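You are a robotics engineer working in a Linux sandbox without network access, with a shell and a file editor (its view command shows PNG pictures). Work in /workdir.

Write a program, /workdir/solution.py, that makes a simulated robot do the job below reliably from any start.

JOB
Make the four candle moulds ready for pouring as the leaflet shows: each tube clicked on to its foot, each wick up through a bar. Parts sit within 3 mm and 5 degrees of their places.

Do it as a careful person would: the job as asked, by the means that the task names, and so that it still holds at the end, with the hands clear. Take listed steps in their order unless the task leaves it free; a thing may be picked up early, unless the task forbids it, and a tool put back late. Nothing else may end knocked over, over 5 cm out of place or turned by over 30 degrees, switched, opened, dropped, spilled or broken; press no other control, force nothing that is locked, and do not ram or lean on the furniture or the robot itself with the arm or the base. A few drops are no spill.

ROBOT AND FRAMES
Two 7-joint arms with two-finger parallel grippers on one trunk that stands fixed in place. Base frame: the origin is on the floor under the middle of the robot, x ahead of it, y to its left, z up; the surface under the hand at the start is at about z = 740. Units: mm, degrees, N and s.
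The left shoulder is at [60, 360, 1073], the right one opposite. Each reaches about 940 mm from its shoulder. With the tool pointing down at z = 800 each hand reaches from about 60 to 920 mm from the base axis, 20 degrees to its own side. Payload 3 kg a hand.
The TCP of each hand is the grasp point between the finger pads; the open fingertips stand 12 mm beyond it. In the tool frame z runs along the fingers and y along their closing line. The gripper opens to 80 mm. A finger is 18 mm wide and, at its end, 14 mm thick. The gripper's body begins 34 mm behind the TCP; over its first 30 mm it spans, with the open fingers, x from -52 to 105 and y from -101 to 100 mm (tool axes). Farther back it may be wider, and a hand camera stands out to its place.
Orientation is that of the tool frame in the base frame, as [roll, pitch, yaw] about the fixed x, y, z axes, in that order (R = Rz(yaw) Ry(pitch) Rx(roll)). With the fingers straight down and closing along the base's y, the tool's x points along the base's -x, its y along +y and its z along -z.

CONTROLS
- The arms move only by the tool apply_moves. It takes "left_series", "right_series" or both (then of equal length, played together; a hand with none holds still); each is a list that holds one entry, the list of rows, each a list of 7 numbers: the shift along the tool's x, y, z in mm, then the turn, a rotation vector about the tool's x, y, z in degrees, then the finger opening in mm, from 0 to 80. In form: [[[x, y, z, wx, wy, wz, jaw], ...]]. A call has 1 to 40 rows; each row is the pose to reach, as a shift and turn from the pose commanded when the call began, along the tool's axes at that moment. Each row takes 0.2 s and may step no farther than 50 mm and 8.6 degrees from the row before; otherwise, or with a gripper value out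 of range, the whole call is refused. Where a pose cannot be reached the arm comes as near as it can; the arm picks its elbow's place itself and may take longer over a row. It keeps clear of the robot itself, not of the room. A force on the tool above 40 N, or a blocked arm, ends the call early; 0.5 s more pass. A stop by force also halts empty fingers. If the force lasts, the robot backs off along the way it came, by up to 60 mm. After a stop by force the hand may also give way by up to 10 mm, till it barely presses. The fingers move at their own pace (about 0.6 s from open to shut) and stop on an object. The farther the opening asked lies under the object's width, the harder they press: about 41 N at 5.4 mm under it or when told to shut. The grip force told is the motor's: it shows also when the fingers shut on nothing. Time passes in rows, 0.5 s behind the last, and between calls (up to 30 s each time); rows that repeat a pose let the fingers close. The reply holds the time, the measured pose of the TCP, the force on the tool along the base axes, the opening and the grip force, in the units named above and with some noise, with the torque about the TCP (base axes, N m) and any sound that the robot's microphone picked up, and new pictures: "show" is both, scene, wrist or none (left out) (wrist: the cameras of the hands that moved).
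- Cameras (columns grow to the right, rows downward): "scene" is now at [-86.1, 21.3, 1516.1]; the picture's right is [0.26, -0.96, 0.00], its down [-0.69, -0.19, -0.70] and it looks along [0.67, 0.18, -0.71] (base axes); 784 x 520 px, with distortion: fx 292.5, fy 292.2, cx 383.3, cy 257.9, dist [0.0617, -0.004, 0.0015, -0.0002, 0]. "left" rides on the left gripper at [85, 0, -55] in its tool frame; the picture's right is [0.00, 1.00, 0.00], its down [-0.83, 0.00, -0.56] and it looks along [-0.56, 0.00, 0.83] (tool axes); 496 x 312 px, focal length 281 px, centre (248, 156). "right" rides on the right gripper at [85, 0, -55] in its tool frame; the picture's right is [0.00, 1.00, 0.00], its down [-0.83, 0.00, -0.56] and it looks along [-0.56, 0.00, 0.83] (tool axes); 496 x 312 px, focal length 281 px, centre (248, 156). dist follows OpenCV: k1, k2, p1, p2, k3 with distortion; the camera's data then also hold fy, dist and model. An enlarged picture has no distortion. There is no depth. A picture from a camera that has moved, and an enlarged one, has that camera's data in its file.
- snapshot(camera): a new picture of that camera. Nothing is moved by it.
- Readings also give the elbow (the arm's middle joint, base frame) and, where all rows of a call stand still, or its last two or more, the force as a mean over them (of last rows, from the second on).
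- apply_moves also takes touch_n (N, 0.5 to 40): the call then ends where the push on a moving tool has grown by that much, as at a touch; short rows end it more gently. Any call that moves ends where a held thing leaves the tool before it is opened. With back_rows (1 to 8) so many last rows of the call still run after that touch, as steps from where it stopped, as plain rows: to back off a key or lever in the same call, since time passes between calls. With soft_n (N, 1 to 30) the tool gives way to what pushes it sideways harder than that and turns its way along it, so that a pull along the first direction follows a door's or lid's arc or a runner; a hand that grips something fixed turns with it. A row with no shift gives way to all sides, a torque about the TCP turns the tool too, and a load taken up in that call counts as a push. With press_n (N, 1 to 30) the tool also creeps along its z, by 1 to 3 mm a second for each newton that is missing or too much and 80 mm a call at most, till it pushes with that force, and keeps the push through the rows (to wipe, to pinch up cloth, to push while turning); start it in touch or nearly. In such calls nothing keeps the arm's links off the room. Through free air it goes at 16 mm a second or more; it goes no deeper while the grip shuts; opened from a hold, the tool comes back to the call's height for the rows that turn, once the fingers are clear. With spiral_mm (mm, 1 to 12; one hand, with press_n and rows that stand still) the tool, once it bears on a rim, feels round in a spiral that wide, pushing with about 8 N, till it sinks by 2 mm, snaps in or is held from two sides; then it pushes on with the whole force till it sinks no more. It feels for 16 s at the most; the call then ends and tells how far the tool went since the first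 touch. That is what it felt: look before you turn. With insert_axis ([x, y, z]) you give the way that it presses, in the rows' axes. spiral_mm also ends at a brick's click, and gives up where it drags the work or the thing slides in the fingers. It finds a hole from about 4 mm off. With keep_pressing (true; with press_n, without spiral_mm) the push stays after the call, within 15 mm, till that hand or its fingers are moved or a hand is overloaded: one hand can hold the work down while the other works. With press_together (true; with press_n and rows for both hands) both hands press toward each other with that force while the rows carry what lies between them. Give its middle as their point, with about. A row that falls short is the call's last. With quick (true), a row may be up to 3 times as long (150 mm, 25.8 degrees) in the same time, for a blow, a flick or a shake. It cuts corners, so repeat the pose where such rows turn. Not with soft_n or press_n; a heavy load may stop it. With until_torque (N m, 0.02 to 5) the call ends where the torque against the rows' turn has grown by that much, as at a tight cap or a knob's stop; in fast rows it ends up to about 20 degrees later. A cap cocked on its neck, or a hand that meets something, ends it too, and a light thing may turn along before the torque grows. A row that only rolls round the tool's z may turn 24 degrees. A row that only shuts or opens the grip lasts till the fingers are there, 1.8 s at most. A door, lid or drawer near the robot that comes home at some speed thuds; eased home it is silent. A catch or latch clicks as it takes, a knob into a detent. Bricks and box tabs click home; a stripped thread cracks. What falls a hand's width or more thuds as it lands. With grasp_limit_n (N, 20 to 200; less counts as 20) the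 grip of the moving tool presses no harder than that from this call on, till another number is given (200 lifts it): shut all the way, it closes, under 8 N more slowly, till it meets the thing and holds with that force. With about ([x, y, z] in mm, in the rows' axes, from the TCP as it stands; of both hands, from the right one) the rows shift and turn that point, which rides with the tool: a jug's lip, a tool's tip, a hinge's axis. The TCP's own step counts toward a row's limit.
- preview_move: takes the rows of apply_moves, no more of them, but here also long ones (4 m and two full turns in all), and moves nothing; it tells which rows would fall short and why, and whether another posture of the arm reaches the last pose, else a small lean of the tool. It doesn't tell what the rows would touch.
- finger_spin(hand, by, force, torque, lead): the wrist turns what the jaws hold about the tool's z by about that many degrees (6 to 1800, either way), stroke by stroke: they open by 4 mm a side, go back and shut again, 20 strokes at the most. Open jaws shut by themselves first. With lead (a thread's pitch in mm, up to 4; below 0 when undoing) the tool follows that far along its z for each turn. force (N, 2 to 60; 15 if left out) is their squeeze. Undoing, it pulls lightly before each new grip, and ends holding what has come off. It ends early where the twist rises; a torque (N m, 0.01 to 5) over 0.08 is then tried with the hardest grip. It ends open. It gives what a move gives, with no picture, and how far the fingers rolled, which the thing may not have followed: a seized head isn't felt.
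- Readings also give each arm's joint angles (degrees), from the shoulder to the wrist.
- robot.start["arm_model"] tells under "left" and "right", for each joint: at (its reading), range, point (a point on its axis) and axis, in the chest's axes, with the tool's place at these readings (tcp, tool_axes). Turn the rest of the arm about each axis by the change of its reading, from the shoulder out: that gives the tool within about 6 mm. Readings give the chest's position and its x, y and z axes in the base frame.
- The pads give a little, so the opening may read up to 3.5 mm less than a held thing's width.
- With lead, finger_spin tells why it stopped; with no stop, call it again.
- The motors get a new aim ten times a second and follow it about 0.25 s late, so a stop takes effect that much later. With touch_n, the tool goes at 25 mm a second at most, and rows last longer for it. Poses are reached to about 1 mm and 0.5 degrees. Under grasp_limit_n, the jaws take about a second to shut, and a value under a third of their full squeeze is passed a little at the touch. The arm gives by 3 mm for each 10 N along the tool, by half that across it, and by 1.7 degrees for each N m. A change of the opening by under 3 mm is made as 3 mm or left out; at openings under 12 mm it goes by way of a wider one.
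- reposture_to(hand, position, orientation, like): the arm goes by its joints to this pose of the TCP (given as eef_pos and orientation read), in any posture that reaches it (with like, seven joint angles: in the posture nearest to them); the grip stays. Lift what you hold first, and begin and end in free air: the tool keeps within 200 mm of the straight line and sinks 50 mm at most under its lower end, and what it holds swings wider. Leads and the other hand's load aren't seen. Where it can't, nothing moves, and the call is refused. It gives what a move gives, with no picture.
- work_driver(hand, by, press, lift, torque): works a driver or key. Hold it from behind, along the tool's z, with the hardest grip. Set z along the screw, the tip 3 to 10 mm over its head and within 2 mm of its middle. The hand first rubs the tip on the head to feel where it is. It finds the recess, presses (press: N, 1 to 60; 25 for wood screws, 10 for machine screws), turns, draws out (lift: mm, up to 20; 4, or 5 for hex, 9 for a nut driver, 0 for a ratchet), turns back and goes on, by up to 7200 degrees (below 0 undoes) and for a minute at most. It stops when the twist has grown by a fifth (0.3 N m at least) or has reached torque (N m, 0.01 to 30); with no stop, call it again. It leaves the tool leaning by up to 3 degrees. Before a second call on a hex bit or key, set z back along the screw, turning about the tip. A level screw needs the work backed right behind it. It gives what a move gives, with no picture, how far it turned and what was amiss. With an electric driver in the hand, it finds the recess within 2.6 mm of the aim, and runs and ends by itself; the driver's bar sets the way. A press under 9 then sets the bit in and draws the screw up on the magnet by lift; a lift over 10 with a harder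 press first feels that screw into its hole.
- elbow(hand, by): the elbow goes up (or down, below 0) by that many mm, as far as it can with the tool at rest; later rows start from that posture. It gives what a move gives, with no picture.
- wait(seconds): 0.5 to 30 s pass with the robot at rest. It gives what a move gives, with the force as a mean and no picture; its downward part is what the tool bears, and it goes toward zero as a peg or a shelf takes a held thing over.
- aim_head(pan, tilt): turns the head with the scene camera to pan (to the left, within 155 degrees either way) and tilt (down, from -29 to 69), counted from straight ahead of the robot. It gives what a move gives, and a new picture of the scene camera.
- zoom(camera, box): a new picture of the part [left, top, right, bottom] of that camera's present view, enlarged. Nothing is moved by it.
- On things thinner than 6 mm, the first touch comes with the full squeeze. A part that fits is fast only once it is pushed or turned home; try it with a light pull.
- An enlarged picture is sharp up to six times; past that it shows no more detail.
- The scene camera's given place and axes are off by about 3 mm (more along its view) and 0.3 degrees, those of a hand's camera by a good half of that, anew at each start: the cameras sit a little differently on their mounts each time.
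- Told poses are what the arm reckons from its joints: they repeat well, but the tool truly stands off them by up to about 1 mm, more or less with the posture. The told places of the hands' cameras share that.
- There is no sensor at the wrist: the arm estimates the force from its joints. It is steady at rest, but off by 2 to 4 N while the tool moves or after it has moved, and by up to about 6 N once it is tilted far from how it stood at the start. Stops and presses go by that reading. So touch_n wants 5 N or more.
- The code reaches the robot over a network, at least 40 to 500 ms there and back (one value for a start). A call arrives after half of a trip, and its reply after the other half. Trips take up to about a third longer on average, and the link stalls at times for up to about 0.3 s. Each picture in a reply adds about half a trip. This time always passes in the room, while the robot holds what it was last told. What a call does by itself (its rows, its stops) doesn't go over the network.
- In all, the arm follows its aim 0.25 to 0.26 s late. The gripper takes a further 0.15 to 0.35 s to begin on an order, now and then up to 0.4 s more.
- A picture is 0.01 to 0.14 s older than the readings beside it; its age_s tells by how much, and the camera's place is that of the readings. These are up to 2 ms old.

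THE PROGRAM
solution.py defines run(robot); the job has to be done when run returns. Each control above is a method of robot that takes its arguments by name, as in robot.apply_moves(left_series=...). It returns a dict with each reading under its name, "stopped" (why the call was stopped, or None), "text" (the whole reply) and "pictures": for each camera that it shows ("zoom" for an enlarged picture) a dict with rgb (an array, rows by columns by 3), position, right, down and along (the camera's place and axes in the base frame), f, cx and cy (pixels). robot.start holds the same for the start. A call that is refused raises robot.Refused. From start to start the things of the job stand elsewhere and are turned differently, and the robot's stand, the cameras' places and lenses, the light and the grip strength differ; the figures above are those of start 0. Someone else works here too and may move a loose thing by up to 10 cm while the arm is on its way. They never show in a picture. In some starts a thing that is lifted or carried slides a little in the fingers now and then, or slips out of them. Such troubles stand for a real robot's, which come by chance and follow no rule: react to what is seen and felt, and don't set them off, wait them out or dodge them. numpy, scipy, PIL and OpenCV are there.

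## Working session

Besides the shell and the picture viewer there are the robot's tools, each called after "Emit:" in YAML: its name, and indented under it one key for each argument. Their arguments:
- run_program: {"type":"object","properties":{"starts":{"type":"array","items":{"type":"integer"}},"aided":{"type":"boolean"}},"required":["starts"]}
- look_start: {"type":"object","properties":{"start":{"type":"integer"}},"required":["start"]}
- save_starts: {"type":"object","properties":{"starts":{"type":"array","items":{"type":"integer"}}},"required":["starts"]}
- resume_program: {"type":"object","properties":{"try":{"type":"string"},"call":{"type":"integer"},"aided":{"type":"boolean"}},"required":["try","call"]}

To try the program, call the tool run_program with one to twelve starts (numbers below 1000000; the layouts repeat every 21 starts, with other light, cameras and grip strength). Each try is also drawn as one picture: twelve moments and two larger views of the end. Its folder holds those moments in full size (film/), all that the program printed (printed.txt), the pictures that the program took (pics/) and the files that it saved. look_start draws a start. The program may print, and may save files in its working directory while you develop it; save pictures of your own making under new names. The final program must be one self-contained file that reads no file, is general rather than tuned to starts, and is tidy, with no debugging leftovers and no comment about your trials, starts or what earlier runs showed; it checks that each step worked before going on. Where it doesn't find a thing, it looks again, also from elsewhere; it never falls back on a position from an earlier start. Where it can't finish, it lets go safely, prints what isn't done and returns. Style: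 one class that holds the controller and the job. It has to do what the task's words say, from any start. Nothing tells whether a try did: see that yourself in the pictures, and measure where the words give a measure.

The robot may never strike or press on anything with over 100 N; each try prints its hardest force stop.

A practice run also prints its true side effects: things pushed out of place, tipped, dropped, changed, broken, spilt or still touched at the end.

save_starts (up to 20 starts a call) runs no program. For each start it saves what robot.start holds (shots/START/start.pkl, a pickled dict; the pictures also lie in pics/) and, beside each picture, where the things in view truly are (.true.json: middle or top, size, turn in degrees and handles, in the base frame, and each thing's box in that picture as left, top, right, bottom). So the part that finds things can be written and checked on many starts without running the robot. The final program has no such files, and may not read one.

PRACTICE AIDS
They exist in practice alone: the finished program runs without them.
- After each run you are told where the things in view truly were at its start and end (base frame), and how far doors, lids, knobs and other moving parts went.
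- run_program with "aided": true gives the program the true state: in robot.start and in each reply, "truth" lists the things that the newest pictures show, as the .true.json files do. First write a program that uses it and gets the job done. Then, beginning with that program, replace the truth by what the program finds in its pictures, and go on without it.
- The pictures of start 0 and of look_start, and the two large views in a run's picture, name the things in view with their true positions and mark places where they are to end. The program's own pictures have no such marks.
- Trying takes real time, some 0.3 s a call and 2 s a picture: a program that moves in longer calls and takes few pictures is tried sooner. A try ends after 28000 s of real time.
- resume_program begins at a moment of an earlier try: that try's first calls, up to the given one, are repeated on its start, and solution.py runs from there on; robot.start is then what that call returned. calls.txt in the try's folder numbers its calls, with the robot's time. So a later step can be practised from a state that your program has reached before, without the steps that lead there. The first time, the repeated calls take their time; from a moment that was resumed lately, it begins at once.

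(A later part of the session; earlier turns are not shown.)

```bash
cd /workdir && cat src/c_vision.py
```

```text
# ---------------------------------------------------------------------------- pictures

SHOULDERS = {"left": np.array([60.0, 360, 1073]), "right": np.array([60.0, -360, 1073])}
TABLE_FRONT = 280
GAMMA = 1.7
BORDER = 70  # cells by which a shape may be slid across a picture


def make_view(picture, correction=np.eye(4), covers=()):
    """A picture with its camera; covers are the (shape, pose) pairs that may hide things."""
    camera = shift(picture["position"])
    axes = np.column_stack([picture["right"], picture["down"], picture["along"]])
    camera[:3, :3] = Rotation.from_matrix(axes).as_matrix()
    logs = np.log(cv2.GaussianBlur(picture["rgb"].astype(np.float32), (0, 0), 0.8) + 30)
    tones = cv2.transform(logs, np.array([[0.33, 0.34, 0.33], [1.2, -1.2, 0], [0, 0.7, -0.7]]))
    grain = length(tones[::4, 2::4][:, :tones.shape[1] // 4]
                   - tones[::4, ::4][:, :tones.shape[1] // 4]) / 2
    return Record(camera=camera @ correction, f=picture["f"], tones=tones, covers=list(covers),
                  centre=np.array([picture["cx"], picture["cy"]]), maps={},
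                  size=np.array(tones.shape[1::-1]), taken=np.zeros(tones.shape[:2], np.uint8),
                  faint=max(0.012, 1.6 * np.median(grain[grain > 0])))


def stitch(tiles):
    """One picture out of enlargements taken from the same place."""
    f = np.mean([t["f"] for t in tiles])
    spans = [(np.array([(0, 0), t["rgb"].shape[1::-1]]) - (t["cx"], t["cy"])) / t["f"] * f
             for t in tiles]
    low = np.min(spans, (0, 1))
    size = tuple((np.max(spans, (0, 1)) - low).astype(int))
    rgb, total = np.zeros((*size[::-1], 3), np.uint8), np.zeros(size[::-1], np.float32)
    for tile, span in zip(tiles, spans):
        warp = np.column_stack([np.eye(2) * f / tile["f"], span[0] - low])
        inward = [np.minimum(np.arange(n) - a, b - np.arange(n))
                  for n, a, b in zip(size, *(span - low))]
        across, down = (np.exp(np.clip(d, -30, 20) / 4 + 5).astype(np.float32) for d in inward)
        weight = np.outer(down, across)
        laid = cv2.warpAffine(tile["rgb"], warp, size, borderMode=cv2.BORDER_REPLICATE)
        rgb = cv2.blendLinear(rgb, laid, total, weight)
        total += weight
    return dict(tiles[0], rgb=rgb, f=f, cx=-low[0], cy=-low[1])


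def project(view, points):
    local = (points - view.camera[:3, 3]) @ view.camera[:3, :3]
    return view.centre + view.f * local[..., :2] / np.maximum(local[..., 2:], 1.0)


def on_level(view, pixel, z):
    """Where the line of sight through a pixel meets the height z."""
    ray = view.camera[:3, :3] @ [*(pixel - view.centre) / view.f, 1]
    return view.camera[:3, 3] + ray * (z - view.camera[2, 3]) / ray[2]


def pixels_per_mm(view, point):
    return view.f / max((point - view.camera[:3, 3]) @ view.camera[:3, 2], 60.0)


def tones_at(view, pixels):
    pixels = pixels.astype(np.float32)
    return cv2.remap(view.tones, pixels[..., 0], pixels[..., 1], cv2.INTER_LINEAR,
                     borderMode=cv2.BORDER_REPLICATE)


def hidden(points, eye, covers):
    """Which of the points lie behind one of the covers, seen from the eye."""
    result = np.zeros(len(points), bool)
    sights = unit(points - eye)
    for shape, pose in covers:
        middle = pose[:3, 3] - eye
        near = np.flatnonzero(middle @ middle - (sights @ middle) ** 2 < shape.radius ** 2)
        if not len(near):
            continue
        starts = (points[near] - pose[:3, 3]) @ pose[:3, :3]
        rays = -middle @ pose[:3, :3] - starts
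        for hull in shape.hulls:
            rate = rays @ hull[:, :3].T + 1e-9
            meet = (hull[:, 3] - 0.3 - starts @ hull[:, :3].T) / rate
            result[near] |= (np.where(rate < 0, meet, 0).max(1, initial=0)
                             < np.where(rate > 0, meet, 1).min(1, initial=1))
    return result


def seen_edges(shape, pose, view, covers=None):
    """The shape's edge points that show: places, pixels, picture normals and their share."""
    if shape.kind == "group":
        members = [(member, pose @ place) for member, place in shape.members]
        *found, shares = zip(*(seen_edges(*member, view, view.covers + members[:i] + members[i + 1:])
                               for i, member in enumerate(members)))
        return *map(np.vstack, found), max(shares)
    eye = view.camera[:3, 3]
    edges = shape.edges
    to_eye = (eye - pose[:3, 3]) @ pose[:3, :3] - edges[:, :3]
    first, second = (np.einsum("ij,ij->i", to_eye, edges[:, i:i + 3]) > 0 for i in (6, 9))
    if shape.kind == "tube":  # its far mouth may show through the near one
        exits = edges[:, :3] - to_eye * 2 * edges[:, 2:3] / (to_eye[:, 2:] + 1e-9)
        walls = shape.hulls[0][:-2]
        first |= np.all([ends @ walls[:, :3].T < walls[:, 3] - 1.8
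                         for ends in (exits, edges[:, :3])], (0, 2))
    edges = edges[np.where(edges[:, 12] > 0, first != second, first | second)]
    points = carry(pose, edges[:, :3])
    pixels = project(view, points)
    along = project(view, carry(pose, edges[:, :3] + edges[:, 3:6])) - pixels
    keep = length(along) > 0.25 * pixels_per_mm(view, pose[:3, 3])
    if len(shape.hulls) > 1:
        keep &= ~hidden(points, eye, [(shape, pose)])
    facing = max(keep.sum(), 1)
    keep &= np.all((pixels > 3) & (pixels < view.size - 4), 1)
    keep[keep] = ~hidden(points[keep], eye, view.covers if covers is None else covers)
    return points[keep], pixels[keep], unit(along[keep]) @ [[0, 1], [-1, 0]], keep.sum() / facing


def edge_peaks(view, pixels, normals, reach):
    """Offsets and strengths (0 to 1) of the picture's edges across each edge point."""
    steps = np.arange(-reach - 2, reach + 3)
    line = pixels[:, None] + steps[:, None] * normals[:, None]
    side = 1.5 * (normals @ [[0, 1], [-1, 0]])[:, None]
    before, middle, after = (tones_at(view, line + k * side) for k in (-1, 0, 1))
    profile = (before + middle + after) / 3
    slope = length(profile[:, 2:] - profile[:, :-2]) / 2
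    plain = slope * np.exp(GAMMA * (profile[:, 1:-1, 0] - 5))  # undoes the logarithm
    left, peak, right = plain[:, :-2], plain[:, 1:-1], plain[:, 2:]
    clean = np.maximum(slope[:, 1:-1] - length(after - before)[:, 2:-2] / 2, 0) ** 2
    strength = clean / (clean + view.faint ** 2) * ((peak >= left) & (peak > right))
    fine = (right - left) / np.maximum(2 * (2 * peak - left - right), 1e-6)
    return steps[2:-2] + np.clip(fine, -0.5, 0.5), strength


def directions(normals):
    """Sorts picture normals into twelve directions."""
    return np.round(np.arctan2(normals[:, 1], normals[:, 0]) * 12 / np.pi).astype(int) % 12


def balance(normals):
    """Weights that sum to one and keep edges of one direction from outvoting the rest."""
    index = directions(normals)
    count = np.bincount(index, minlength=12) / len(index)
    weights = (count[index] + 0.6 * (count[index - 1] + count[index - 11]) + 0.03) ** -0.6
    return weights / weights.sum()


def account_for(shape, pose, view):
    """Notes that the thing hides what is behind it, and that its edges are no other's."""
    for pixel in seen_edges(shape, pose, view)[1]:
        radius = int(np.clip(shape.radius / 35, 2, 8) * pixels_per_mm(view, pose[:3, 3]) + 0.5)
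        cv2.circle(view.taken, tuple(pixel.round().astype(int).tolist()), radius, 1, -1)
    if shape is not BOARD:
        view.covers.append((shape, pose))


def support(shape, pose, views, enough=0.6):
    """How well the views bear the shape's edges out (0 to 1), if enough of them show."""
    scores, shares = [0.0], [1e-6]
    for view in views:
        points, pixels, normals, share = seen_edges(shape, pose, view)
        if len(points) > 10:
            slack = max(0.9, 0.25 * pixels_per_mm(view, points.mean(0)))
            offset, strength = edge_peaks(view, pixels, normals, int(2 * slack) + 1)
            borne = (strength * np.exp(-0.5 * (offset / slack) ** 2)).max(1)
            taken = view.taken[pixels[:, 1].astype(int), pixels[:, 0].astype(int)] > 0
            scores.append(np.where(taken, np.minimum(borne, 0.4), borne) @ balance(normals))
            shares.append(share)
    return np.average(scores, weights=shares) * min(1, sum(shares) / enough) ** 0.5


def fit(shape, pose, views, doubt, expected=None, slacks=(1.5, 0.8, 0.4, 0.2), enough=0.6):
    """Draws the pose on to the edges of the views; returns its support and the pose.

    doubt: how far the pose may lie from the expected one, in mm and degrees about x, y, z.
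    """
    expected = pose if expected is None else expected
    stiffness = np.diag(1 / np.square(np.asarray(doubt, float)))
    for slack in slacks:
        sets = []
        for view in views:
            points, pixels, normals, _ = seen_edges(shape, pose, view)
            if len(points) < 6:
                continue
            arms = np.radians(points - pose[:3, 3])
            motions = [X, Y, Z, np.cross(X, arms), np.cross(Y, arms), np.cross(Z, arms)]
            rates = np.column_stack([np.sum((project(view, points + m) - pixels) * normals, 1)
                                     for m in motions])
            sigma = max(0.7, slack * pixels_per_mm(view, points.mean(0)))
            sets.append((rates, sigma, *edge_peaks(view, pixels, normals, int(3 * sigma) + 2)))
        drift = np.r_[pose[:3, 3] - expected[:3, 3], rotation_vector(pose @ inv(expected))]
        step = np.zeros(6)
        for _ in range(6):
            matrix, pull = stiffness.copy(), -stiffness @ drift
            for rates, sigma, offset, strength in sets:
                weight = strength * np.exp(-0.5 * ((offset - (rates @ step)[:, None]) / sigma) ** 2)
                weight /= (weight.sum(1, keepdims=True) + 0.3) * 2 * sigma ** 2
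                weight *= min(1, 40 / len(rates))  # neighbouring points err alike
                matrix += rates.T @ (rates * weight.sum(1, keepdims=True))
                pull += rates.T @ (weight * offset).sum(1)
            step = np.linalg.solve(matrix, pull)
        if shape.sides == ROUND:
            step[3:] -= pose[:3, 2] * (pose[:3, 2] @ step[3:])
        pose = shift(step[:3]) @ turned(pose, step[3:])
    return support(shape, pose, views, enough), pose


def edge_maps(view, cell):
    """How strongly an edge of each of twelve directions shows in cells of that many pixels."""
    if cell not in view.maps:
        dx, dy = (cv2.Sobel(view.tones, cv2.CV_32F, *order, scale=1 / 8)
                  for order in ((1, 0), (0, 1)))
        xx, xy, yy = (np.einsum("ijk,ijk->ij", a, b) for a, b in ((dx, dx), (dx, dy), (dy, dy)))
        power = np.hypot(xx - yy, 2 * xy)
        strength = power / (power + np.float32(1.5 * view.faint) ** 2)
        heading = np.arctan2(2 * xy, xx - yy)
        layers = []
        for k in range(12):
            layer = strength * np.clip(3.5 * np.cos(heading - k * np.pi / 6) - 2.4, 0, 1)
            layer = cv2.dilate(layer, np.ones((cell | 1, cell | 1), np.uint8))
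            layers.append(cv2.GaussianBlur(layer, (0, 0), 0.4 * cell)[::cell, ::cell].copy())
        layers = np.array(layers) - 0.5 * np.mean(layers, 0)
        view.maps[cell] = np.pad(layers, ((0, 0), (BORDER, BORDER + 1), (BORDER, BORDER + 1)))
    return view.maps[cell]


def best_first(pairs):
    return sorted(pairs, key=lambda pair: -pair[0])


def slide(shape, poses, view, reach, grain=1.5, peaks=1, covers=None):
    """Slides each pose across the view by up to `reach` mm; (score, pose) pairs, best first."""
    scale = pixels_per_mm(view, np.mean([pose[:3, 3] for pose in poses], 0))
    cell = min((2, 3, 4, 6, 9, 14), key=lambda size: abs(size - grain * scale))
    span = min(int(reach * scale / cell) + 1, BORDER)
    maps = edge_maps(view, cell)[:, BORDER - span:, BORDER - span:]
    windows = np.lib.stride_tricks.sliding_window_view(maps, (2 * span + 1,) * 2, (1, 2))
    found = []
    for pose in poses:
        _, pixels, normals, share = seen_edges(shape, pose, view, covers)
        if len(pixels) < 12:
            continue
        pixels, normals = (a[::len(a) // 130 + 1] for a in (pixels, normals))
        column, row = np.round(pixels / cell).astype(int).T
        weights = np.float32(balance(normals) * min(1, share / 0.6) ** 0.5)
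        scores = np.tensordot(weights, windows[directions(normals), row, column], 1)
        for _ in range(peaks):
            down, right = np.unravel_index(scores.argmax(), scores.shape)
            step = view.camera[:3, :2] @ (right - span, down - span) * cell
            found.append((scores.max(), shift(step / pixels_per_mm(view, pose[:3, 3])) @ pose))
            cv2.circle(scores, (int(right), int(down)), 8, -1.0, -1)
    return best_first(found)


def track(shape, pose, view, reach, doubt):
    """Finds a thing again near its pose, however little of it shows; support and pose."""
    starts = [pose] + [start for _, start in slide(shape, [pose], view, reach)]
    return best_first(fit(shape, start, [view], doubt, pose if reach < 20 else start,
                          (3, 1.5, 0.8, 0.4, 0.2)[2 * (reach < 20):], 0.05) for start in starts)[0]


def is_gone(shape, pose, view):
    """Whether a thing should show at this pose but doesn't."""
    return (seen_edges(shape, pose, view)[3] > 0.6
            and track(shape, pose, view, 8, (5, 5, 2, 2, 2, 2))[0] < 0.3)


def level(shape, pose):
    """The pose without its tilt, if it nearly stands or lies flat."""
    up = pose[:3, 2]
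    if abs(up[2]) > np.cos(np.radians(3.5)):
        return turned(pose, swing(up, Z * np.sign(up[2])))
    if abs(up[2]) < np.sin(np.radians(2.5)) and shape.kind == "tube":
        return turned(pose, swing(up, up * (1, 1, 0)))
    return pose


def settle(shape, pose, views):
    """The fine fit of a loose thing; support and pose."""
    score, pose = fit(shape, pose, views, (4, 4, 4, 6, 6, 6), slacks=(0.8, 0.4, 0.2))
    flat = level(shape, pose)
    if flat is pose:
        return score, pose
    return fit(shape, flat, views, (4, 4, 4, 0.01, 0.01, 6), slacks=(0.4, 0.2))


def identify(shape, pose, view, table):
    """Finds a loose thing in a close view, given its rough pose; support and pose."""
    up = pose[:3, 2]
    flat = turned(pose, swing(up, Z * np.sign(up[2]))) if abs(up[2]) > 0.6 else pose
    stances = [pose] + [turned(flat, twist)
                        for twist in [*ring(6, 11, 0), *np.outer((0, -16, -8, 8, 16), Z)]]
    if shape.kind == "bar":
        stances += [flat @ turn(X * a) for a in (-40, -25, 25, 40, 90)]
    floors = [table, table + 8, max(bottom(shape, pose), table + 11)]
    best = 0.0, pose
    for reach in (30, 6):
        pixel = project(view, best[1][:3, 3])
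        guesses = [shift(on_level(view, pixel, floor + stance[2, 3] - bottom(shape, stance))
                         - stance[:3, 3]) @ stance for stance in stances for floor in floors]
        fits = [fit(shape, start, [view], (6, 6, 6, 10, 10, 10), slacks=slacks)
                for _, start in slide(shape, guesses, view, reach, 1.2)[:4]
                for slacks in ((2.5, 1.5, 0.8, 0.4), (1, 0.7, 0.4))]
        best = best_first([best] + [(score, found) for score, found in fits
                                    if bottom(shape, found) > table - 6
                                    and looks_right(shape, found, view)])[0]
    return settle(shape, best[1], [view]) if best[0] else best


def in_hand(shape, held, tool, view):
    """Finds a thing between the pads, along which it may have slid; support and pose in the tool."""
    back = inv(tool)
    view = Record(**{**vars(view), "camera": back @ view.camera,
                     "covers": [(cover, back @ pose) for cover, pose in view.covers]})
    still = fit(shape, held, [view], (0.8, 0.3, 1.2, 0.3, 1, 0.3), enough=0.15)
    slid = [fit(shape, shift(0, 0, dz) @ turn(Y * a) @ held, [view], (3, 0.5, 3, 1, 6, 1),
                slacks=(3, 1.5, 0.8, 0.4, 0.2), enough=0.15) for dz in (0, 5) for a in (-8, 0, 8)]
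    best = best_first(slid)[0]
    return best if best[0] > still[0] + 0.07 else still


def looks_right(shape, pose, view):
    """Whether the colours inside the outline suit this kind of thing."""
    points = carry(pose, 0.75 * shape.cloud[::len(shape.cloud) // 80 + 1])
    pixels = project(view, points[~hidden(points, view.camera[:3, 3], view.covers)])
    pixels = pixels[np.all((pixels > 0) & (pixels < view.size), 1)]
    if len(pixels) < 0.2 * len(points):
        return False
    light, red, _ = tones_at(view, pixels[None])[0].T
    teal = np.mean(red < -0.25)
    if shape.kind != "bar":
        return teal > 0.6 if shape.kind == "foot" else teal < 0.5 or shape.kind == "wick"
    around = project(view, carry(pose, ring(ROUND, 22, 0, stretch=24)))
    light_around, red_around, _ = tones_at(view, around[None])[0].T
    return (np.quantile(light, 0.7) < np.quantile(light_around, 0.7)
            and np.median(red) > np.quantile(red_around, 0.35) + 0.04)


def overlap(shape, pose, other_shape, other_pose):
    """Whether two things would lie well inside each other."""
    if length(pose[:3, 3] - other_pose[:3, 3]) > shape.radius + other_shape.radius:
        return False
    for a, b, relative in ((shape, other_shape, inv(other_pose) @ pose),
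                           (other_shape, shape, inv(pose) @ other_pose)):
        points = carry(relative, 0.8 * a.cloud[::len(a.cloud) // 200 + 1])
        inside = np.any([(points @ h[:, :3].T < h[:, 3] + 2).all(1) for h in b.hulls], 0)
        if inside.mean() > 0.2:
            return True
    return False


def stands_out(shape, spot, view, reach):
    """Whether anything shows near the spot that could be such a thing."""
    pixel, half = project(view, spot), (reach + 10) * pixels_per_mm(view, spot)
    (left, top), (right, bottom) = np.clip([pixel - half, pixel + half], 0, None).astype(int)
    patch = view.tones[top:bottom:2, left:right:2]
    if shape.kind == "foot":
        return np.sum(patch[..., 1] < -0.25) > 60
    sharp = np.abs(patch[1:, 1:, 0] - patch[:-1, :-1, 0]) > 0.12
    return np.sum(sharp & (view.taken[top:bottom:2, left:right:2][1:, 1:] == 0)) > 15


def sweep(shape, rests, view, spots, floor, keep):
    """Seeks a shape that rests near any of the spots; (support, pose) pairs, best first.

    floor tells the height of the surface at a place.
    """
    large = shape.radius > 100
    reach, grain = (110, 5) if large else (55, 2)
    spots = [spot for spot in spots if large or stands_out(shape, spot, view, reach)]
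    found = []
    for (resting, period), spot in product(rests, spots):
        arm = length(carry(resting, shape.corners)[:, :2]).max()
        count = int(np.ceil(np.radians(period) * arm / grain / 2.2))
        level = floor(spot)
        place = shift(*on_level(view, project(view, spot), level + resting[2, 3])[:2], level)
        poses = [place @ turn(Z * period * (k / count - 0.5)) @ resting for k in range(count)]
        for score, pose in slide(shape, poses, view, reach, grain, 3, [])[:3]:
            for _ in range(2):
                height = floor(pose[:3, 3]) + resting[2, 3]
                pose[:3, 3] = on_level(view, project(view, pose[:3, 3]), height)
            found.append((score, pose))
    chosen = []
    for _, pose in best_first(found):
        if len(chosen) < keep and in_workspace(pose[:3, 3], shape.radius) and not any(
                length(pose[:3, 3] - other[:3, 3]) < 6 and angle(pose[:3, 2], other[:3, 2]) < 20
                and (angle(pose[:3, 0], other[:3, 0]) < 20 or not large) for other in chosen
        ) and looks_right(shape, pose, view):
            chosen.append(pose)
    doubt, slacks = ((20, 20, 1, 0.3, 0.3, 5), (8, 4, 2, 1, 0.5)) if large else (
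        (8, 8, 1.5, 5, 5, 6), (2.5, 1.5, 0.8, 0.5))
    return best_first(fit(shape, pose, [view], doubt, slacks=slacks) for pose in chosen)


def in_workspace(point, margin):
    return point[0] > TABLE_FRONT and min(
        length(point[:2] - shoulder[:2]) for shoulder in SHOULDERS.values()) < 920 + margin


def spots_in(view, level, step):
    """Places at that height whose surroundings together fill the view."""
    spots, row = [], 0.0
    while row < view.size[1]:
        pitch = step * pixels_per_mm(view, on_level(view, (view.size[0] / 2, row), level))
        pitch = np.clip(pitch, 20, view.size[1] / 2)
        spots += [on_level(view, (column, row + pitch / 2), level)
                  for column in np.arange(pitch / 2, view.size[0], pitch)]
        row += pitch
    return [spot for spot in spots if in_workspace(spot, step)]
```

```bash
cd /workdir && cat src/d_plan.py src/z_dev.py
```

```text
# ---------------------------------------------------------------------------- planning

DOWN = turn(Y * 180)
FINGER_BOXES = 3  # the first rows of hand_boxes
BALL = 60         # radius of the balls round the forearm


def make_arm(start, name):
    """An arm's joints in the base frame, and what the program keeps track of for it."""
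    model = {key: np.array(value, float) for key, value in start["arm_model"][name].items()}
    chest, tool = shift(start["chest position"]), shift(model["tcp"])
    chest[:3, :3], tool[:3, :3] = np.transpose(start["chest axes"]), model["tool_axes"].T
    return Record(name=name, side=1 if name == "left" else -1, at=model["at"],
                  limits=model["range"].T, points=carry(chest, model["point"]),
                  axes=model["axis"] @ chest[:3, :3].T, home=chest @ tool,
                  opening=80.0, load=None, lens=np.eye(4))


def poses_along(stations, step):
    """Poses on straight lines through the stations, in steps that the arm accepts."""
    poses = []
    for a, b in zip(stations, stations[1:]):
        count = int(np.ceil(np.max(np.divide(apart(a, b), (step, 6)))))
        way, twist = (b - a)[:3, 3], rotation_vector(b @ inv(a))
        poses += [shift(k * way) @ turned(a, k * twist) for k in np.linspace(0, 1, count + 1)[1:]]
    return poses


def linkage(arm, joints):
    """Points on the joints' axes, those axes and the tool's pose, for rows of joint angles."""
    frame, step = np.eye(4), np.tile(np.eye(4), (len(joints), 1, 1))
    points, axes = [], []
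    for change, point, axis in zip((joints - arm.at).T, arm.points, arm.axes):
        step[:, :3, :3] = Rotation.from_rotvec(np.outer(change, axis), degrees=True).as_matrix()
        step[:, :3, 3] = point - step[:, :3, :3] @ point
        frame = frame @ step
        points.append(frame[:, :3, :3] @ point + frame[:, :3, 3])
        axes.append(frame[:, :3, :3] @ axis)
    return np.stack(points, 1), np.stack(axes, 1), frame @ arm.home


def postures(arm, tools):
    """How awkward each tool pose is (inf if it is out of reach), and its joint angles."""
    strain, angles = np.full(len(tools), np.inf), np.zeros((len(tools), 7))
    lean = swing(-Z, tools[:, :3, 2])
    across = Rotation.from_rotvec(-lean, degrees=True).apply(tools[:, :3, 1])
    wrist = tools[:, :3, 3] - 207 * tools[:, :3, 2] - arm.points[0]
    bearing = np.degrees(np.arctan2(wrist[:, 1], wrist[:, 0]))
    roll = arm.side * (np.degrees(np.arctan2(-across[:, 0], across[:, 1])) - bearing)
    near = (length(lean) < 85) & (length(wrist) < 808)
    if not near.any():
        return strain, angles
    goals, joints = tools[near], np.tile([0.0, 30, 0, 95, 0, 55, 0], (near.sum(), 1))
    joints[:, 0], joints[:, 6] = -arm.side * bearing[near], (roll[near] + 225) % 360 - 225
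    easy = arm.limits + [[25], [-25]]
    easy[:, 2] = 0  # the elbow stays up unless another joint nears its end
    for damping in np.geomspace(0.02, 1e-5, 16):
        points, axes, tool = linkage(arm, joints)
        error = np.hstack([np.degrees(goals[:, :3, 3] - tool[:, :3, 3]) / 300,
                           rotation_vector(goals @ inv(tool))])
        rates = np.dstack([np.cross(axes, tool[:, None, :3, 3] - points) / 300, axes])
        relief = (np.clip(joints, *easy) - joints) * (1, 1, 0.1, 1, 1, 1, 1.5)
        step = np.linalg.solve(rates @ rates.transpose(0, 2, 1) + damping * np.eye(7),
                               rates @ error[..., None] + damping * relief[..., None])[..., 0]
        joints += step / np.maximum(1, length(step) / 30)[:, None]
    slack = np.minimum(joints - arm.limits[0], arm.limits[1] - joints).min(1)
    spare = 719 - length(points[:, 4] - arm.points[0])
    cost = ((length(lean[near]) / 45) ** 2 + (joints[:, 6] / 250) ** 2 + (joints[:, 2] / 40) ** 2
            + 3 * np.maximum(1 - slack / 30, 0) + 3 * np.maximum(1 - spare / 40, 0) ** 2
            + np.maximum(1 - joints[:, 5] / 15, 0))
    strain[near] = np.where((length(error) < 0.2) & (slack > 8) & (spare > 3), cost, np.inf)
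    angles[near] = joints
    return strain, angles


def wrist_balls(arm, joints):
    """Middles of balls that enclose the wrist and the forearm, for rows of joint angles."""
    points, axes, _ = linkage(arm, joints)
    places = [(0, 0), (60, 0), (130, 0), (200, 0), (260, 0), (0, -70), (60, -65), (130, -55)]
    return points[:, 4:5] + arm.side * np.array(places) @ axes[:, 4:6]


def hand_boxes(opening):
    """Lowest and highest corners of boxes round one half of the hand, in the tool's axes."""
    y = opening / 2
    return np.array([[(-9, y, 3), (9, y + 15, 12)], [(-10, y, -9), (10, y + 20, 3)],
                     [(-11, y, -34), (11, y + 27, -9)], [(-21, 0, -58), (21, 103, -34)],
                     [(-32, 0, -105), (32, 103, -58)], [(-53, 0, -85), (-20, 18, -44)],
                     [(73, 0, -84), (100, 15, -47)], [(100, 0, -84), (110, 15, -55)],
                     [(20, 0, -115), (100, 12, -75)], [(-50, 0, -290), (50, 50, -105)],
                     [(-25, 0, -150), (25, 95, -105)]])


def lowest_point(tool, opening, load):
    """The height down to which the hand and its load (points in the tool's axes) reach."""
    return min(box_floors(tool, hand_boxes(opening), Z).min(), carry(tool, load)[:, 2].min())


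def box_floors(tool, boxes, up):
    """How far each of the hand's boxes, or its mirror image, reaches against a direction."""
    x, y, z = up @ tool[:3, :3]
    return (boxes * (x, -abs(y), z)).min(1).sum(1) + up @ tool[:3, 3]


def clearance(tool, opening, balls, room):
    """The gap between the arm and the room; the fingertips alone may come close from above."""
    boxes = hand_boxes(opening)
    floors = box_floors(tool, boxes, Z)
    tips = floors[:FINGER_BOXES].min() - 0.5
    if tips < room.table:
        return 0.0
    points = room.points[room.points[:, 2] > min(tips, floors[FINGER_BOXES:].min() - 25)]
    local = (points - tool[:3, 3]) @ tool[:3, :3]
    local[:, 1] = np.abs(local[:, 1])
    near = np.all((local > (-78, -1, -300)) & (local < (135, 128, 37)), 1)
    outside = np.maximum(boxes[:, 0] - local[near, None], local[near, None] - boxes[:, 1])
    gaps = length(np.maximum(outside, 0))
    gaps[points[near, 2] < tips, :FINGER_BOXES] = np.inf
    high = points[points[:, 2] > balls[:, 2].min() - BALL - 25]
    return min(gaps.min(initial=25), floors[FINGER_BOXES:].min() - room.table,
               box_floors(tool, boxes, room.wall[:3]).min() - room.wall[3],
               length(high[:, None] - balls).min(initial=np.inf) - BALL,
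               balls[:, 2].min() - BALL - room.table)


def ways_out(tool, picking):
    """Shifts of the tool that have to be clear: up and, for picking, back along the fingers."""
    return [*np.outer((0, 25, 55, 110), Z), *np.outer((-25, -55, -95) * picking, tool[:3, 2])]


def best_holds(arm, shape, grips, pose, room, picking=True):
    """For each grip of a shape at this pose: the lowest cost, and the tool pose that has it."""
    tools = pose @ np.array(shape.twins) @ np.array([g.tool for g in grips])[:, None]
    strain, joints = postures(arm, tools.reshape(-1, 4, 4))
    strain = strain.reshape(tools.shape[:2])
    usable = np.isfinite(strain)
    if usable.any():
        outside = tools[usable] @ shift(0, 0, -95) if picking else shift(110 * Z) @ tools[usable]
        strain[usable] = np.maximum(strain[usable], postures(arm, outside)[0])
    balls = wrist_balls(arm, joints).reshape(*strain.shape, -1, 3)
    costs, chosen = np.full(len(tools), np.inf), tools[:, 0].copy()
    for i, hold in enumerate(grips):
        if hold.skew and abs(pose[2, 2]) > 0.5:
            continue
        opening = hold.wide if picking else hold.ajar
        for k in np.argsort(strain[i]):
            tool, gap, cost = tools[i, k], np.inf, strain[i, k]
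            for way in ways_out(tool, picking) if cost < costs[i] else ():
                gap = min(gap, clearance(shift(way) @ tool, opening, balls[i, k] + way, room))
                cost = strain[i, k] + max(14 / gap - 1, 0) if gap > 2 else np.inf
                if cost >= costs[i]:
                    break
            if cost < costs[i]:
                costs[i], chosen[i] = cost, tool
    return costs, chosen


def cheapest(arms, grips, first, second):
    """The best move between two places, given each arm's best holds at both."""
    costs = np.array([a[0] + b[0] + [g.cost for g in grips] for a, b in zip(first, second)])
    side, index = np.unravel_index(costs.argmin(), costs.shape)
    return Record(cost=costs.min(), arm=arms[side], grip=grips[index], seat=None,
                  pick=first[side][1][index], place=second[side][1][index])


def gaps_along(arm, tools, room, joints=None):
    """The clearance at each tool pose; -inf where it is out of reach."""
    strain, joints = postures(arm, np.array(tools)) if joints is None else (0, joints)
    gaps = [clearance(tool, arm.grip.ajar if arm.load else arm.opening, balls, room)
            for tool, balls in zip(tools, wrist_balls(arm, joints))]
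    return np.where(np.isfinite(strain), gaps, -np.inf)


def routes(arm, start, goal, load, room):
    """Yields clear ways over everything loose: stations up, joints to swing to, stations down."""
    for extra, pull in product((0, 15, 35, 70, 130), (0, 80, 180)):
        legs = []
        for end in (start, goal):
            rise = room.top + 22 + extra - lowest_point(end, arm.opening, load)
            top = shift(Z * max(rise, 0)) @ end
            inward = np.r_[arm.points[0, :2] - end[:2, 3], 0]
            legs.append([end, top, shift(unit(inward) * pull * (length(inward) > 600)) @ top])
        strain, (first, last) = postures(arm, np.array([leg[2] for leg in legs]))
        joints = np.linspace(first, last, 4 + int(abs(last - first).max() / 5))
        swept = linkage(arm, joints)[2]
        if (np.isfinite(strain).all() and gaps_along(arm, swept, room, joints).min() > 14
                and min(lowest_point(tool, arm.opening, load) for tool in swept) > room.top + 14):
            up, down = (gaps_along(arm, leg[:1] + poses_along(leg, 30), room) for leg in legs)
            if up.min() >= min(up[0], 0) and down.min() > 0.5:
                yield legs[0], last, legs[1][::-1]



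# ==== DEV ====
import sys, time, pickle, os, traceback
np.set_printoptions(precision=1, suppress=True, linewidth=200)
_D=Record(n=0,truth=[],job=None,calls=0)
def _p(pose):
    return '%s tilt%.1f yaw%.1f'%(pose[:3,3].round(1),angle(pose[:3,2],Z),np.degrees(np.arctan2(pose[1,0],pose[0,0])))
def _d(a,b): return 'd%s r%s'%((a[:3,3]-b[:3,3]).round(1),rotation_vector(a@inv(b)).round(1))
def _truth(shape,pose):
    c=[t for t in _D.truth if t['name'].split()[-1]==shape.kind.replace('group','base')]
    if not c: return ''
    t=min(c,key=lambda t:length(t['centre']-pose[:3,3]))
    return ' TRUE err%s yaw%.0f tilt%.0f'%((pose[:3,3]-t['centre']).round(1),t['yaw'],t['tilt'])
_mv=make_view
def make_view(picture,*a,**k):
    v=_mv(picture,*a,**k); v.rgb=picture['rgb']; v.call=_D.calls; return v
def _draw(tag,view,items):
    _D.n+=1; sc=2 if view.size[0]<600 else 1
    im=cv2.resize(view.rgb,None,fx=sc,fy=sc,interpolation=cv2.INTER_CUBIC)
    for k,(sh,pose) in enumerate(items):
        for p in seen_edges(sh,pose,view,None if len(items)<3 else [])[1]: cv2.circle(im,tuple(np.round(((p+.5)*sc-.5)*16).astype(int).tolist()),8+8*sc,[(255,0,0),(0,0,255),(255,0,255)][k%3],-1,cv2.LINE_AA,4)
    cv2.imwrite('o/%03d.jpg'%_D.n,im[...,::-1]); return '#%03d'%_D.n
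def _sid(sh):
    return -1 if sh is FINGER else [i for i,t in enumerate(_D.job.things) if t.shape is sh][0]
def _pack(a):
    if isinstance(a,Record) and hasattr(a,'tones'): return dict(view=1,rgb=cv2.imencode('.png',a.rgb)[1],camera=a.camera,f=a.f,centre=a.centre,covers=[(_sid(s),p) for s,p in a.covers])
    if isinstance(a,Record) and hasattr(a,'members'): return dict(shape=0,members=[(_sid(s),p) for s,p in a.members])
    if isinstance(a,Record) and hasattr(a,'edges'): return dict(shape=_sid(a))
    if isinstance(a,list): return [_pack(x) for x in a]
    return a
def _wrap(name):
    f=globals()[name]
    def g(shape,pose,*a,**k):
        r=f(shape,pose,*a,**k)
        if 'self' in sys._getframe(1).f_locals and shape.kind!='fingers':
            v=[x for x in a if isinstance(x,(Record,list))][0]; v=v[-1] if isinstance(v,list) else v
            P=a[0]@r[1] if name=='in_hand' else r[1]
            print('   ',name,shape.kind,'%.2f'%r[0],_p(P),_d(r[1],pose),_truth(shape,P),_draw(name,v,[(shape,P)]))
            pickle.dump((name,_pack([shape,pose,*a]),k,r,_D.truth),open('o/%03d.pkl'%_D.n,'wb'))
        return r
    globals()[name]=g
for _n in ('track','settle','identify','in_hand','fit'): _wrap(_n)
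class _Robot:
    def __init__(s,r): s.r=r; s.start=r.start; s.Refused=r.Refused
    def __getattr__(s,n):
        def call(**k):
            try: r=getattr(s.r,n)(**k); _D.calls+=1
            except s.Refused as e: print('    REFUSED',n,e); raise
            if r.get('truth') and r.get('pictures'): _D.truth=r['truth']
            return r
        return call
class Dev(MouldAssembler):
    def play(s,arm,poses,origin=None,**o):
        r=super().play(arm,poses,origin,**o)
        if not poses: return r
        snd=[l for l in s.state['text'].split('\n') if 'sound' in l or 'heard' in l or 'click' in l]
        if r or o or snd or max(apart(s.tool(arm),poses[-1]))>2 or (len(poses)==2 and poses[0] is poses[1]):
            print('    c%d'%_D.calls,arm.name[0],len(poses),o or '','at',s.tool(arm)[:3,3],_d(s.tool(arm),poses[-1]),'F',s.state[arm.name+'_force'],'gap',s.gap(arm),'part z%.1f'%(s.tool(arm)@arm.held)[2,3] if arm.load else '',r or '',snd or '')
        if not r and max(apart(s.tool(arm),poses[-1]))>4 and not o: print('      TEXT',[l for l in s.state['text'].split('\n') if not l.startswith(('left_','right_','chest','head','t:'))])
        return r
    def inspect(s,*a):
        r=super().inspect(*a); print('    inspect %.1f mm %.1f deg'%r); return r
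    def lower(s,*a):
        r=super().lower(*a); print('    height %.1f'%r); return r
    def first_survey(s):
        super().first_survey(); pickle.dump([t.pose for t in s.things],open('things.pkl','wb'))
    def attempt(s,name,*a):
        r=super().attempt('!!! c%d '%_D.calls+name,*a)
        if not r: print('    at c%d'%_D.calls,s.state.get('stopped'),[l for l in s.state.get('text','').split('\n') if 'heard' in l])
        return r
    def plan(s,thing,seat,*a):
        t=time.process_time(); m=super().plan(thing,seat,*a)
        if not m: print('  plan NONE',_p(thing.pose)); pickle.dump(([t.pose for t in s.things],[t.seat and t.seat.name for t in s.things]),open('none%d.pkl'%_D.calls,'wb')); return m
        T=np.array([m.pick,m.place]); c=np.column_stack([T[:,:3,3],angle(T[:,:3,2],-Z)*np.sign(T[:,2,0]),postures(m.arm,T)[1][:,[2,6]]])
        print('  plan',m.arm.name,'cost%.1f'%m.cost,'direct' if m.seat else 'RELAY','w%.0f'%m.grip.width,'pick',c[0].round().astype(int),'place',c[1].round().astype(int),'%.1fs'%(time.process_time()-t))
        return m
    def fill(s,seat):
        print('==',seat.name,'t%.0f call %d cpu%.0f'%(s.state['t'],_D.calls,time.process_time())); return super().fill(seat)
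    def take_stock(s,view,things,*a,**k):
        old=[t.pose for t in s.things]; r=super().take_stock(view,things,*a,**k)
        print('  stock c%d'%_D.calls,_draw('stock',view,[(t.shape,t.pose) for t in s.known()]),'; '.join(t.shape.kind+(' LOST' if t.pose is None else str(t.pose[:3,3].round().astype(int))+'t%.0f'%angle(t.pose[:3,2],Z)) for t,o in zip(s.things,old) if t.pose is not o))
        return r
def run(robot):
    os.makedirs('o',exist_ok=True); out=sys.stdout; sys.stdout=open('log.txt','w',buffering=1)
    try:
        _D.job=j=Dev(_Robot(robot))
        if os.path.exists('/workdir/src/exp.py'): exec(open('/workdir/src/exp.py').read(),globals()); experiment(j)
        else: j.run()
        print('END t%.0f calls %d cpu %.0f'%(j.state['t'],_D.calls,time.process_time()))
    except Exception: traceback.print_exc(file=sys.stdout)
    sys.stdout=out
```

```bash
cd /workdir && sed -n 1,330p src/e_job.py
```

```text
# ---------------------------------------------------------------------------- the job

PARKED = {"left": shift(250, 780, 1050) @ turn(Z * 60) @ DOWN,
          "right": shift(380, -600, 1050) @ turn(Z * -40) @ DOWN}
SEEN = 0.42      # the least support for a thing to count as seen
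SPREAD = 670     # how far to the sides of the base parts are looked for
EASY = 4.5       # a move that costs less isn't worth splitting in two
TOUCH = 7        # the force at which a part counts as set down
PUSHES = 26, 34  # forces tried in turn to click a tube home
MAX_TRIES = 6    # for each seat


class MouldAssembler:
    """Controls the robot and does the job. A step that goes wrong raises RuntimeError."""

    def __init__(self, robot):
        self.robot, self.state = robot, dict(robot.start)
        self.arms = [make_arm(robot.start, name) for name in ("left", "right")]
        self.table, self.head_offset = 740.0, np.zeros(3)
        self.seats = make_seats()
        shapes = [BASE, LEAFLET, BOARD, BOARD] + sorted(
            (seat.shape for seat in self.seats), key=lambda shape: shape.kind != "tube")
        self.things = [Record(shape=shape, pose=None, seat=None, tries=0) for shape in shapes]
        self.base, self.leaflet = self.things[:2]
        self.mistaken = []  # shapes and places that a closer look did not bear out
        self.clicked = False

    # ------------------------------------------------------------------------ moving

    def tool(self, arm):
        pose = shift(self.state[f"{arm.name}_eef_pos"])
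        pose[:3, :3] = Rotation.from_euler("xyz", self.state[f"{arm.name}_orientation"],
                                           degrees=True).as_matrix()
        return pose

    def gap(self, arm):
        return self.state[f"{arm.name}_finger_gap"]

    def take_in(self, arm, reply):
        """Notes the readings of a move, and whether the held thing is still there."""
        self.state.update(reply)
        heard = " ".join(line for line in reply["text"].splitlines() if "heard" in line)
        self.clicked |= "snap" in heard or "click" in heard
        if arm.load and self.gap(arm) < min(arm.grip.least, 8):
            self.forget(arm.load)
            arm.load = None
            raise RuntimeError("it slipped out of the fingers")

    def play(self, arm, poses, origin=None, **options):
        """Runs the tool through the poses; returns why it was stopped, if it was.

        origin: the pose last commanded, where something has kept the tool from getting there.
        """
        for first in range(0, len(poses), 40):
            steps = inv(self.tool(arm) if origin is None else origin) @ poses[first:first + 40]
            rows = np.column_stack([steps[:, :3, 3], rotation_vector(steps),
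                                    np.full(len(steps), arm.opening)])
            series = {f"{arm.name}_series": [rows.tolist()]}
            self.take_in(arm, self.robot.apply_moves(**series, **options))
            if self.state["stopped"]:
                return self.state["stopped"]
        return None

    def line(self, arm, *stations, step=25.0, **options):
        poses = poses_along([self.tool(arm), *stations], step)
        return self.play(arm, poses + [stations[-1]], **options)

    def go(self, arm, *stations, step=25.0):
        """A move along straight lines that has to arrive."""
        self.line(arm, *stations, step=step)
        self.check_arrival(arm, stations[-1])

    def travel(self, arm, goal):
        """Goes to the goal clear of everything known, with the other arm out of the way."""
        if goal is not PARKED[arm.name]:
            self.park([other for other in self.arms if other is not arm])
        start, room = self.tool(arm), self.room(arm.load)
        joints = np.array(self.state[f"{arm.name}_joint angles"])
        if apart(start, goal)[0] < 120 and abs(postures(arm, goal[None])[1] - joints).max() < 35:
            gaps = gaps_along(arm, [start] + poses_along([start, goal], 15), room)
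            if gaps.min() > max(2, 0.7 * min(gaps[0], gaps[-1])) and not arm.load:
                return self.go(arm, goal)
        load = carry(arm.held, arm.load.shape.corners) if arm.load else [12 * Z]
        for up, aim, down in routes(arm, start, goal, load, room):
            if apart(self.tool(arm), up[-1])[0] > 1:
                self.go(arm, *up[1:], step=35)
            angles = Rotation.from_matrix(down[0][:3, :3]).as_euler("xyz", degrees=True)
            try:
                self.take_in(arm, self.robot.reposture_to(
                    hand=arm.name, position=down[0][:3, 3].tolist(), orientation=angles.tolist(),
                    like=aim.tolist()))
            except self.robot.Refused:
                continue
            self.check_arrival(arm, down[0])
            return self.go(arm, *down[1:], step=35)
        raise RuntimeError(f"the {arm.name} arm has no clear way")

    def check_arrival(self, arm, goal):
        if self.state["stopped"] or max(apart(self.tool(arm), goal)) > 4:
            why = self.state["stopped"] or "out of reach"
            raise RuntimeError(f"the {arm.name} arm did not arrive ({why})")

    def park(self, arms):
        for arm in arms:
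            if max(apart(self.tool(arm), PARKED[arm.name])) > 10:
                self.travel(arm, PARKED[arm.name])

    def set_fingers(self, arm, opening):
        arm.opening = float(opening)
        self.play(arm, [self.tool(arm)] * 2)

    def known(self, *but):
        return [thing for thing in self.things
                if thing.pose is not None and not any(thing is other for other in but)]

    def loose(self, shape=None):
        """The known parts that aren't in a seat: all of them, or those of one shape."""
        return [thing for thing in self.known(*self.things[:4])
                if not thing.seat and (shape is None or thing.shape is shape)]

    def room(self, *but):
        """What an arm has to keep clear of."""
        things = self.known(*but)
        clouds = [carry(thing.pose, thing.shape.cloud) for thing in things]
        wall = 1090.0
        if self.leaflet.pose is not None:
            wall = carry(self.leaflet.pose, LEAFLET.corners)[:, 0].max() + 60
        top = max([cloud[:, 2].max() for cloud, thing in zip(clouds, things)
                   if thing is not self.leaflet] + [self.table + 122])
        return Record(points=np.vstack(clouds + [np.zeros((0, 3))]), table=self.table, top=top,
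                      wall=np.r_[-X, -wall])

    # ------------------------------------------------------------------------ seeing

    def enlarged(self, camera, box):
        return self.robot.zoom(camera=camera, box=[int(v) for v in box])["pictures"]["zoom"]

    def calibrate(self, arm):
        """Finds how the hand's camera sits on its mount, from the look of the open fingers."""
        arm.eye = make_view(self.robot.start["pictures"][arm.name])
        arm.eye.camera = inv(self.tool(arm)) @ arm.eye.camera
        if self.gap(arm) < 79:
            self.set_fingers(arm, 80)
        views = [make_view(self.enlarged(arm.name, (left, 220, left + 146, 312)))
                 for left in (30, 320)]
        for view in views:
            view.camera, view.faint = arm.eye.camera, 0.04
        starts = [slide(FINGER_EDGES, [shift(-0.8 * k, 0, 0.6 * k)], view, 4, 0.3)[0][1]
                  for k in (-2, 0, 2) for view in views]
        score, pose = best_first(fit(FINGER_EDGES, start, views, (2, 2, 2, 0.05, 0.05, 0.05),
                                     np.eye(4), (0.8, 0.4, 0.2, 0.1)) for start in starts)[0]
        if score > 0.55:
            arm.lens = inv(arm.eye.camera) @ inv(pose) @ arm.eye.camera

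    def fingers(self, arm):
        return [(FINGER, self.tool(arm) @ shift(0, side * (self.gap(arm) / 2 + 7.5), -10))
                for side in (1, -1)]

    def close_up(self, arm, points, margin):
        """An enlarged picture of the hand's camera that takes in the points."""
        local = carry(inv(self.tool(arm)), points)
        border = margin * pixels_per_mm(arm.eye, local.mean(0))
        pixels, size = project(arm.eye, local), arm.eye.size
        low, high = np.clip([pixels.min(0) - border, pixels.max(0) + border], 0, size)
        span = size * max(*(high - low) / size, 1 / 5)
        corner = np.clip((low + high - span) / 2, 0, size - span)
        view = make_view(self.enlarged(arm.name, [*corner, *corner + span]), arm.lens)
        view.fingers = self.fingers(arm)
        return view

    def focus(self, view, thing):
        """Lets all other things hide this one in the view."""
        view.covers = view.fingers + [(other.shape, other.pose) for other in self.known(thing)
                                      if other.shape is not BOARD]
        return view

    def mosaic(self, camera, low, high, size, columns):
        """Enlargements of a part of a camera's picture, joined."""
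        span = size * (high[0] - low[0] + 10 * (columns - 1)) / columns / size[0]
        low = np.minimum(low, size - span)
        rows = int(np.ceil((high[1] - low[1] - 10) / (span[1] - 10)))
        lefts, tops = (np.linspace(low[i], max(high[i] - span[i], low[i]), count)
                       for i, count in enumerate((columns, rows)))
        return stitch([self.enlarged(camera, (*corner, *corner + span))
                       for corner in product(lefts, tops)])

    def head_view(self, pan=8):
        self.park(self.arms)
        whole = make_view(self.robot.aim_head(pan=pan, tilt=45)["pictures"]["scene"])
        area = list(product((310, 1050), (-560, 900), (self.table, self.table + 200)))
        pixels = project(whole, carry(turn(Z * (pan - 8)), area))
        low, high = np.clip([pixels.min(0), pixels.max(0)], 0, whole.size)
        view = make_view(self.mosaic("scene", low, high, whole.size, 3))
        view.camera[:3, 3] += self.head_offset
        return view

    def hover_over(self, place):
        """Holds the nearer hand's camera high over a place, looking down; returns its arm."""
        arm = min(self.arms, key=lambda a: length(place[:2] - a.points[0, :2]))
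        away = np.r_[place[:2] - arm.points[0, :2], 0]
        camera = shift(*arm.points[0, :2], self.table + 320) @ shift(
            unit(away) * np.clip(length(away), 450, 830))
        camera[:3, :3] = np.column_stack([np.cross(unit(away), Z), -unit(away), -Z])
        self.travel(arm, camera @ inv(arm.eye.camera))
        return arm

    def view_from_above(self, place):
        arm = self.hover_over(place)
        picture = self.mosaic(arm.name, np.zeros(2), arm.eye.size - (0, 6), arm.eye.size, 2)
        return make_view(picture, arm.lens, self.fingers(arm))

    def floor(self, place):
        """The height of what a thing at this place would lie on."""
        heights = [self.table]
        for thing in self.known(self.leaflet):
            extent = thing.shape.corners.max(0)
            if thing.shape.radius > 100 and all(abs(carry(inv(thing.pose), place))[:2] < extent[:2]):
                heights.append(self.table + 2 * extent[2])
        return max(heights)

    def take_stock(self, view, things):
        """Finds those of the things in the view whose place is unknown or has changed."""
        hands = list(view.covers)
        for thing in self.known():
            view.covers = hands + [(t.shape, t.pose) for t in self.known(thing)
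                                   if t.shape is not BOARD]
            if thing.shape.kind not in ("board", "leaflet") and is_gone(thing.shape, thing.pose, view):
                self.forget(thing)
        view.covers = hands
        for thing in self.known():
            account_for(thing.shape, thing.pose, view)
        for usual, shape in product((True, False), {id(t.shape): t.shape for t in things}.values()):
            missing = [thing for thing in things if thing.shape is shape and thing.pose is None]
            rests, large = shape.rests if usual else shape.odd_rests, shape.radius > 100
            if not (missing and rests):
                continue
            spots = spots_in(view, self.table + rests[0][0][2, 3], 200 if large else 100)
            floor = (lambda place: self.table) if large else self.floor
            for score, pose in sweep(shape, rests, view, spots, floor, 6 + 4 * len(missing)):
                if missing and score > SEEN and self.is_free(shape, pose):
                    self.note(missing.pop(0), pose)
                    account_for(shape, pose, view)

    def is_free(self, shape, pose):
        """Whether a thing could be at this pose, for all that is known."""
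        if self.base.pose is not None and abs(pose - self.base.pose)[1, 3] > SPREAD:
            return False
        if any(other is shape and length(pose[:3, 3] - at) < 25 for other, at in self.mistaken):
            return False
        return not any(overlap(shape, pose, thing.shape, thing.pose) for thing in self.known()
                       if (thing.shape is BOARD) == (shape is BOARD))

    def note(self, thing, pose):
        """Sets a thing's pose; what sits in the base goes along with it."""
        thing.pose = pose
        if thing.seat:
            thing.seated = inv(self.base.pose) @ pose
        for part in self.things if thing is self.base else ():
            if part.seat:
                part.pose = pose @ part.seated

    def forget(self, thing):
        thing.pose = thing.seat = None
        for part in self.things if thing is self.base else ():
            if part.seat:
                part.pose = None

    def first_survey(self):
        """Finds the base, measures it and the table from close by, then finds the rest."""
        for arm in self.arms:
            self.calibrate(arm)
        for pan in (8, 40, -25):
            view = self.head_view(pan)
            self.take_stock(view, [self.base, self.leaflet])
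            if self.base.pose is not None:
                break
        else:
            raise RuntimeError("the base is not in sight")
        from_afar = self.base.pose[:3, 3]
        above = self.view_from_above(from_afar)
        score, pose = track(BASE, self.base.pose, above, 110, (10, 10, 10, 0.05, 0.05, 3))
        if score > SEEN and length(pose[:3, 3] - from_afar) < 25:
            self.base.pose, self.table = level(BASE, pose), pose[2, 3] - 12
            self.head_offset = pose[:3, 3] - from_afar
        view.camera[:3, 3] += self.head_offset
        view.covers, view.taken[:], self.leaflet.pose = [], 0, None
        self.take_stock(view, self.things)
        self.take_stock(above, self.things[4:])
        if self.base.pose is None:
            raise RuntimeError("the base is not where it was seen")
        self.search(lambda: all(thing.pose is not None for thing in self.things[4:]
                                if thing.shape.kind != "bar"))

    def search(self, found):
        """Looks with the head, then from above with the hands, until `found` is true."""
        if not found():
            self.take_stock(self.head_view(), self.things)
        for ahead, aside in product((820, 520), (-400, 0, 400)):
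            if found():
                return
            middle = 0 if self.base.pose is None else self.base.pose[1, 3]
            self.take_stock(self.view_from_above(np.array([ahead, middle + aside])), self.things)
        self.mistaken = []

    # ------------------------------------------------------------------------ choosing moves

    def stops(self, thing, rests):
        """Yields, for each of a few clear spots on the bare table, poses to set a thing down in."""
        points = self.room(thing).points[::3, :2]
        spots = [np.array(spot) for spot in product(range(400, 660, 40), range(-400, 440, 40))]
        rated = best_first((min(length(points - spot).min(), 120) - length(spot - (520, 0)) / 8, spot)
                           for spot in spots if length(spot - thing.pose[:2, 3]) > 60)
        taken = []
        for _, spot in rated:
            if len(taken) < 3 and all(length(spot - other) > 100 for other in taken):
                taken.append(spot)
                yield [shift(*spot, self.table - bottom(thing.shape, pose)) @ turn(Z * yaw) @ pose
                       for pose, period in rests for yaw in np.arange(0, period, max(45, period / 4))]

    def plan(self, thing, seat, ignored=()):
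        """The next move of a thing: to its seat or else, as without a seat, to a clear spot."""
        shape, room = thing.shape, self.room(thing, *ignored)
        thing.pose = shift(Z * max(self.table - bottom(shape, thing.pose), 0)) @ thing.pose

        def holds(pose, picking=True):
            return [best_holds(arm, shape, shape.grips, pose, room, picking) for arm in self.arms]

        def best(first, second):
            return cheapest(self.arms, shape.grips, first, second)
```

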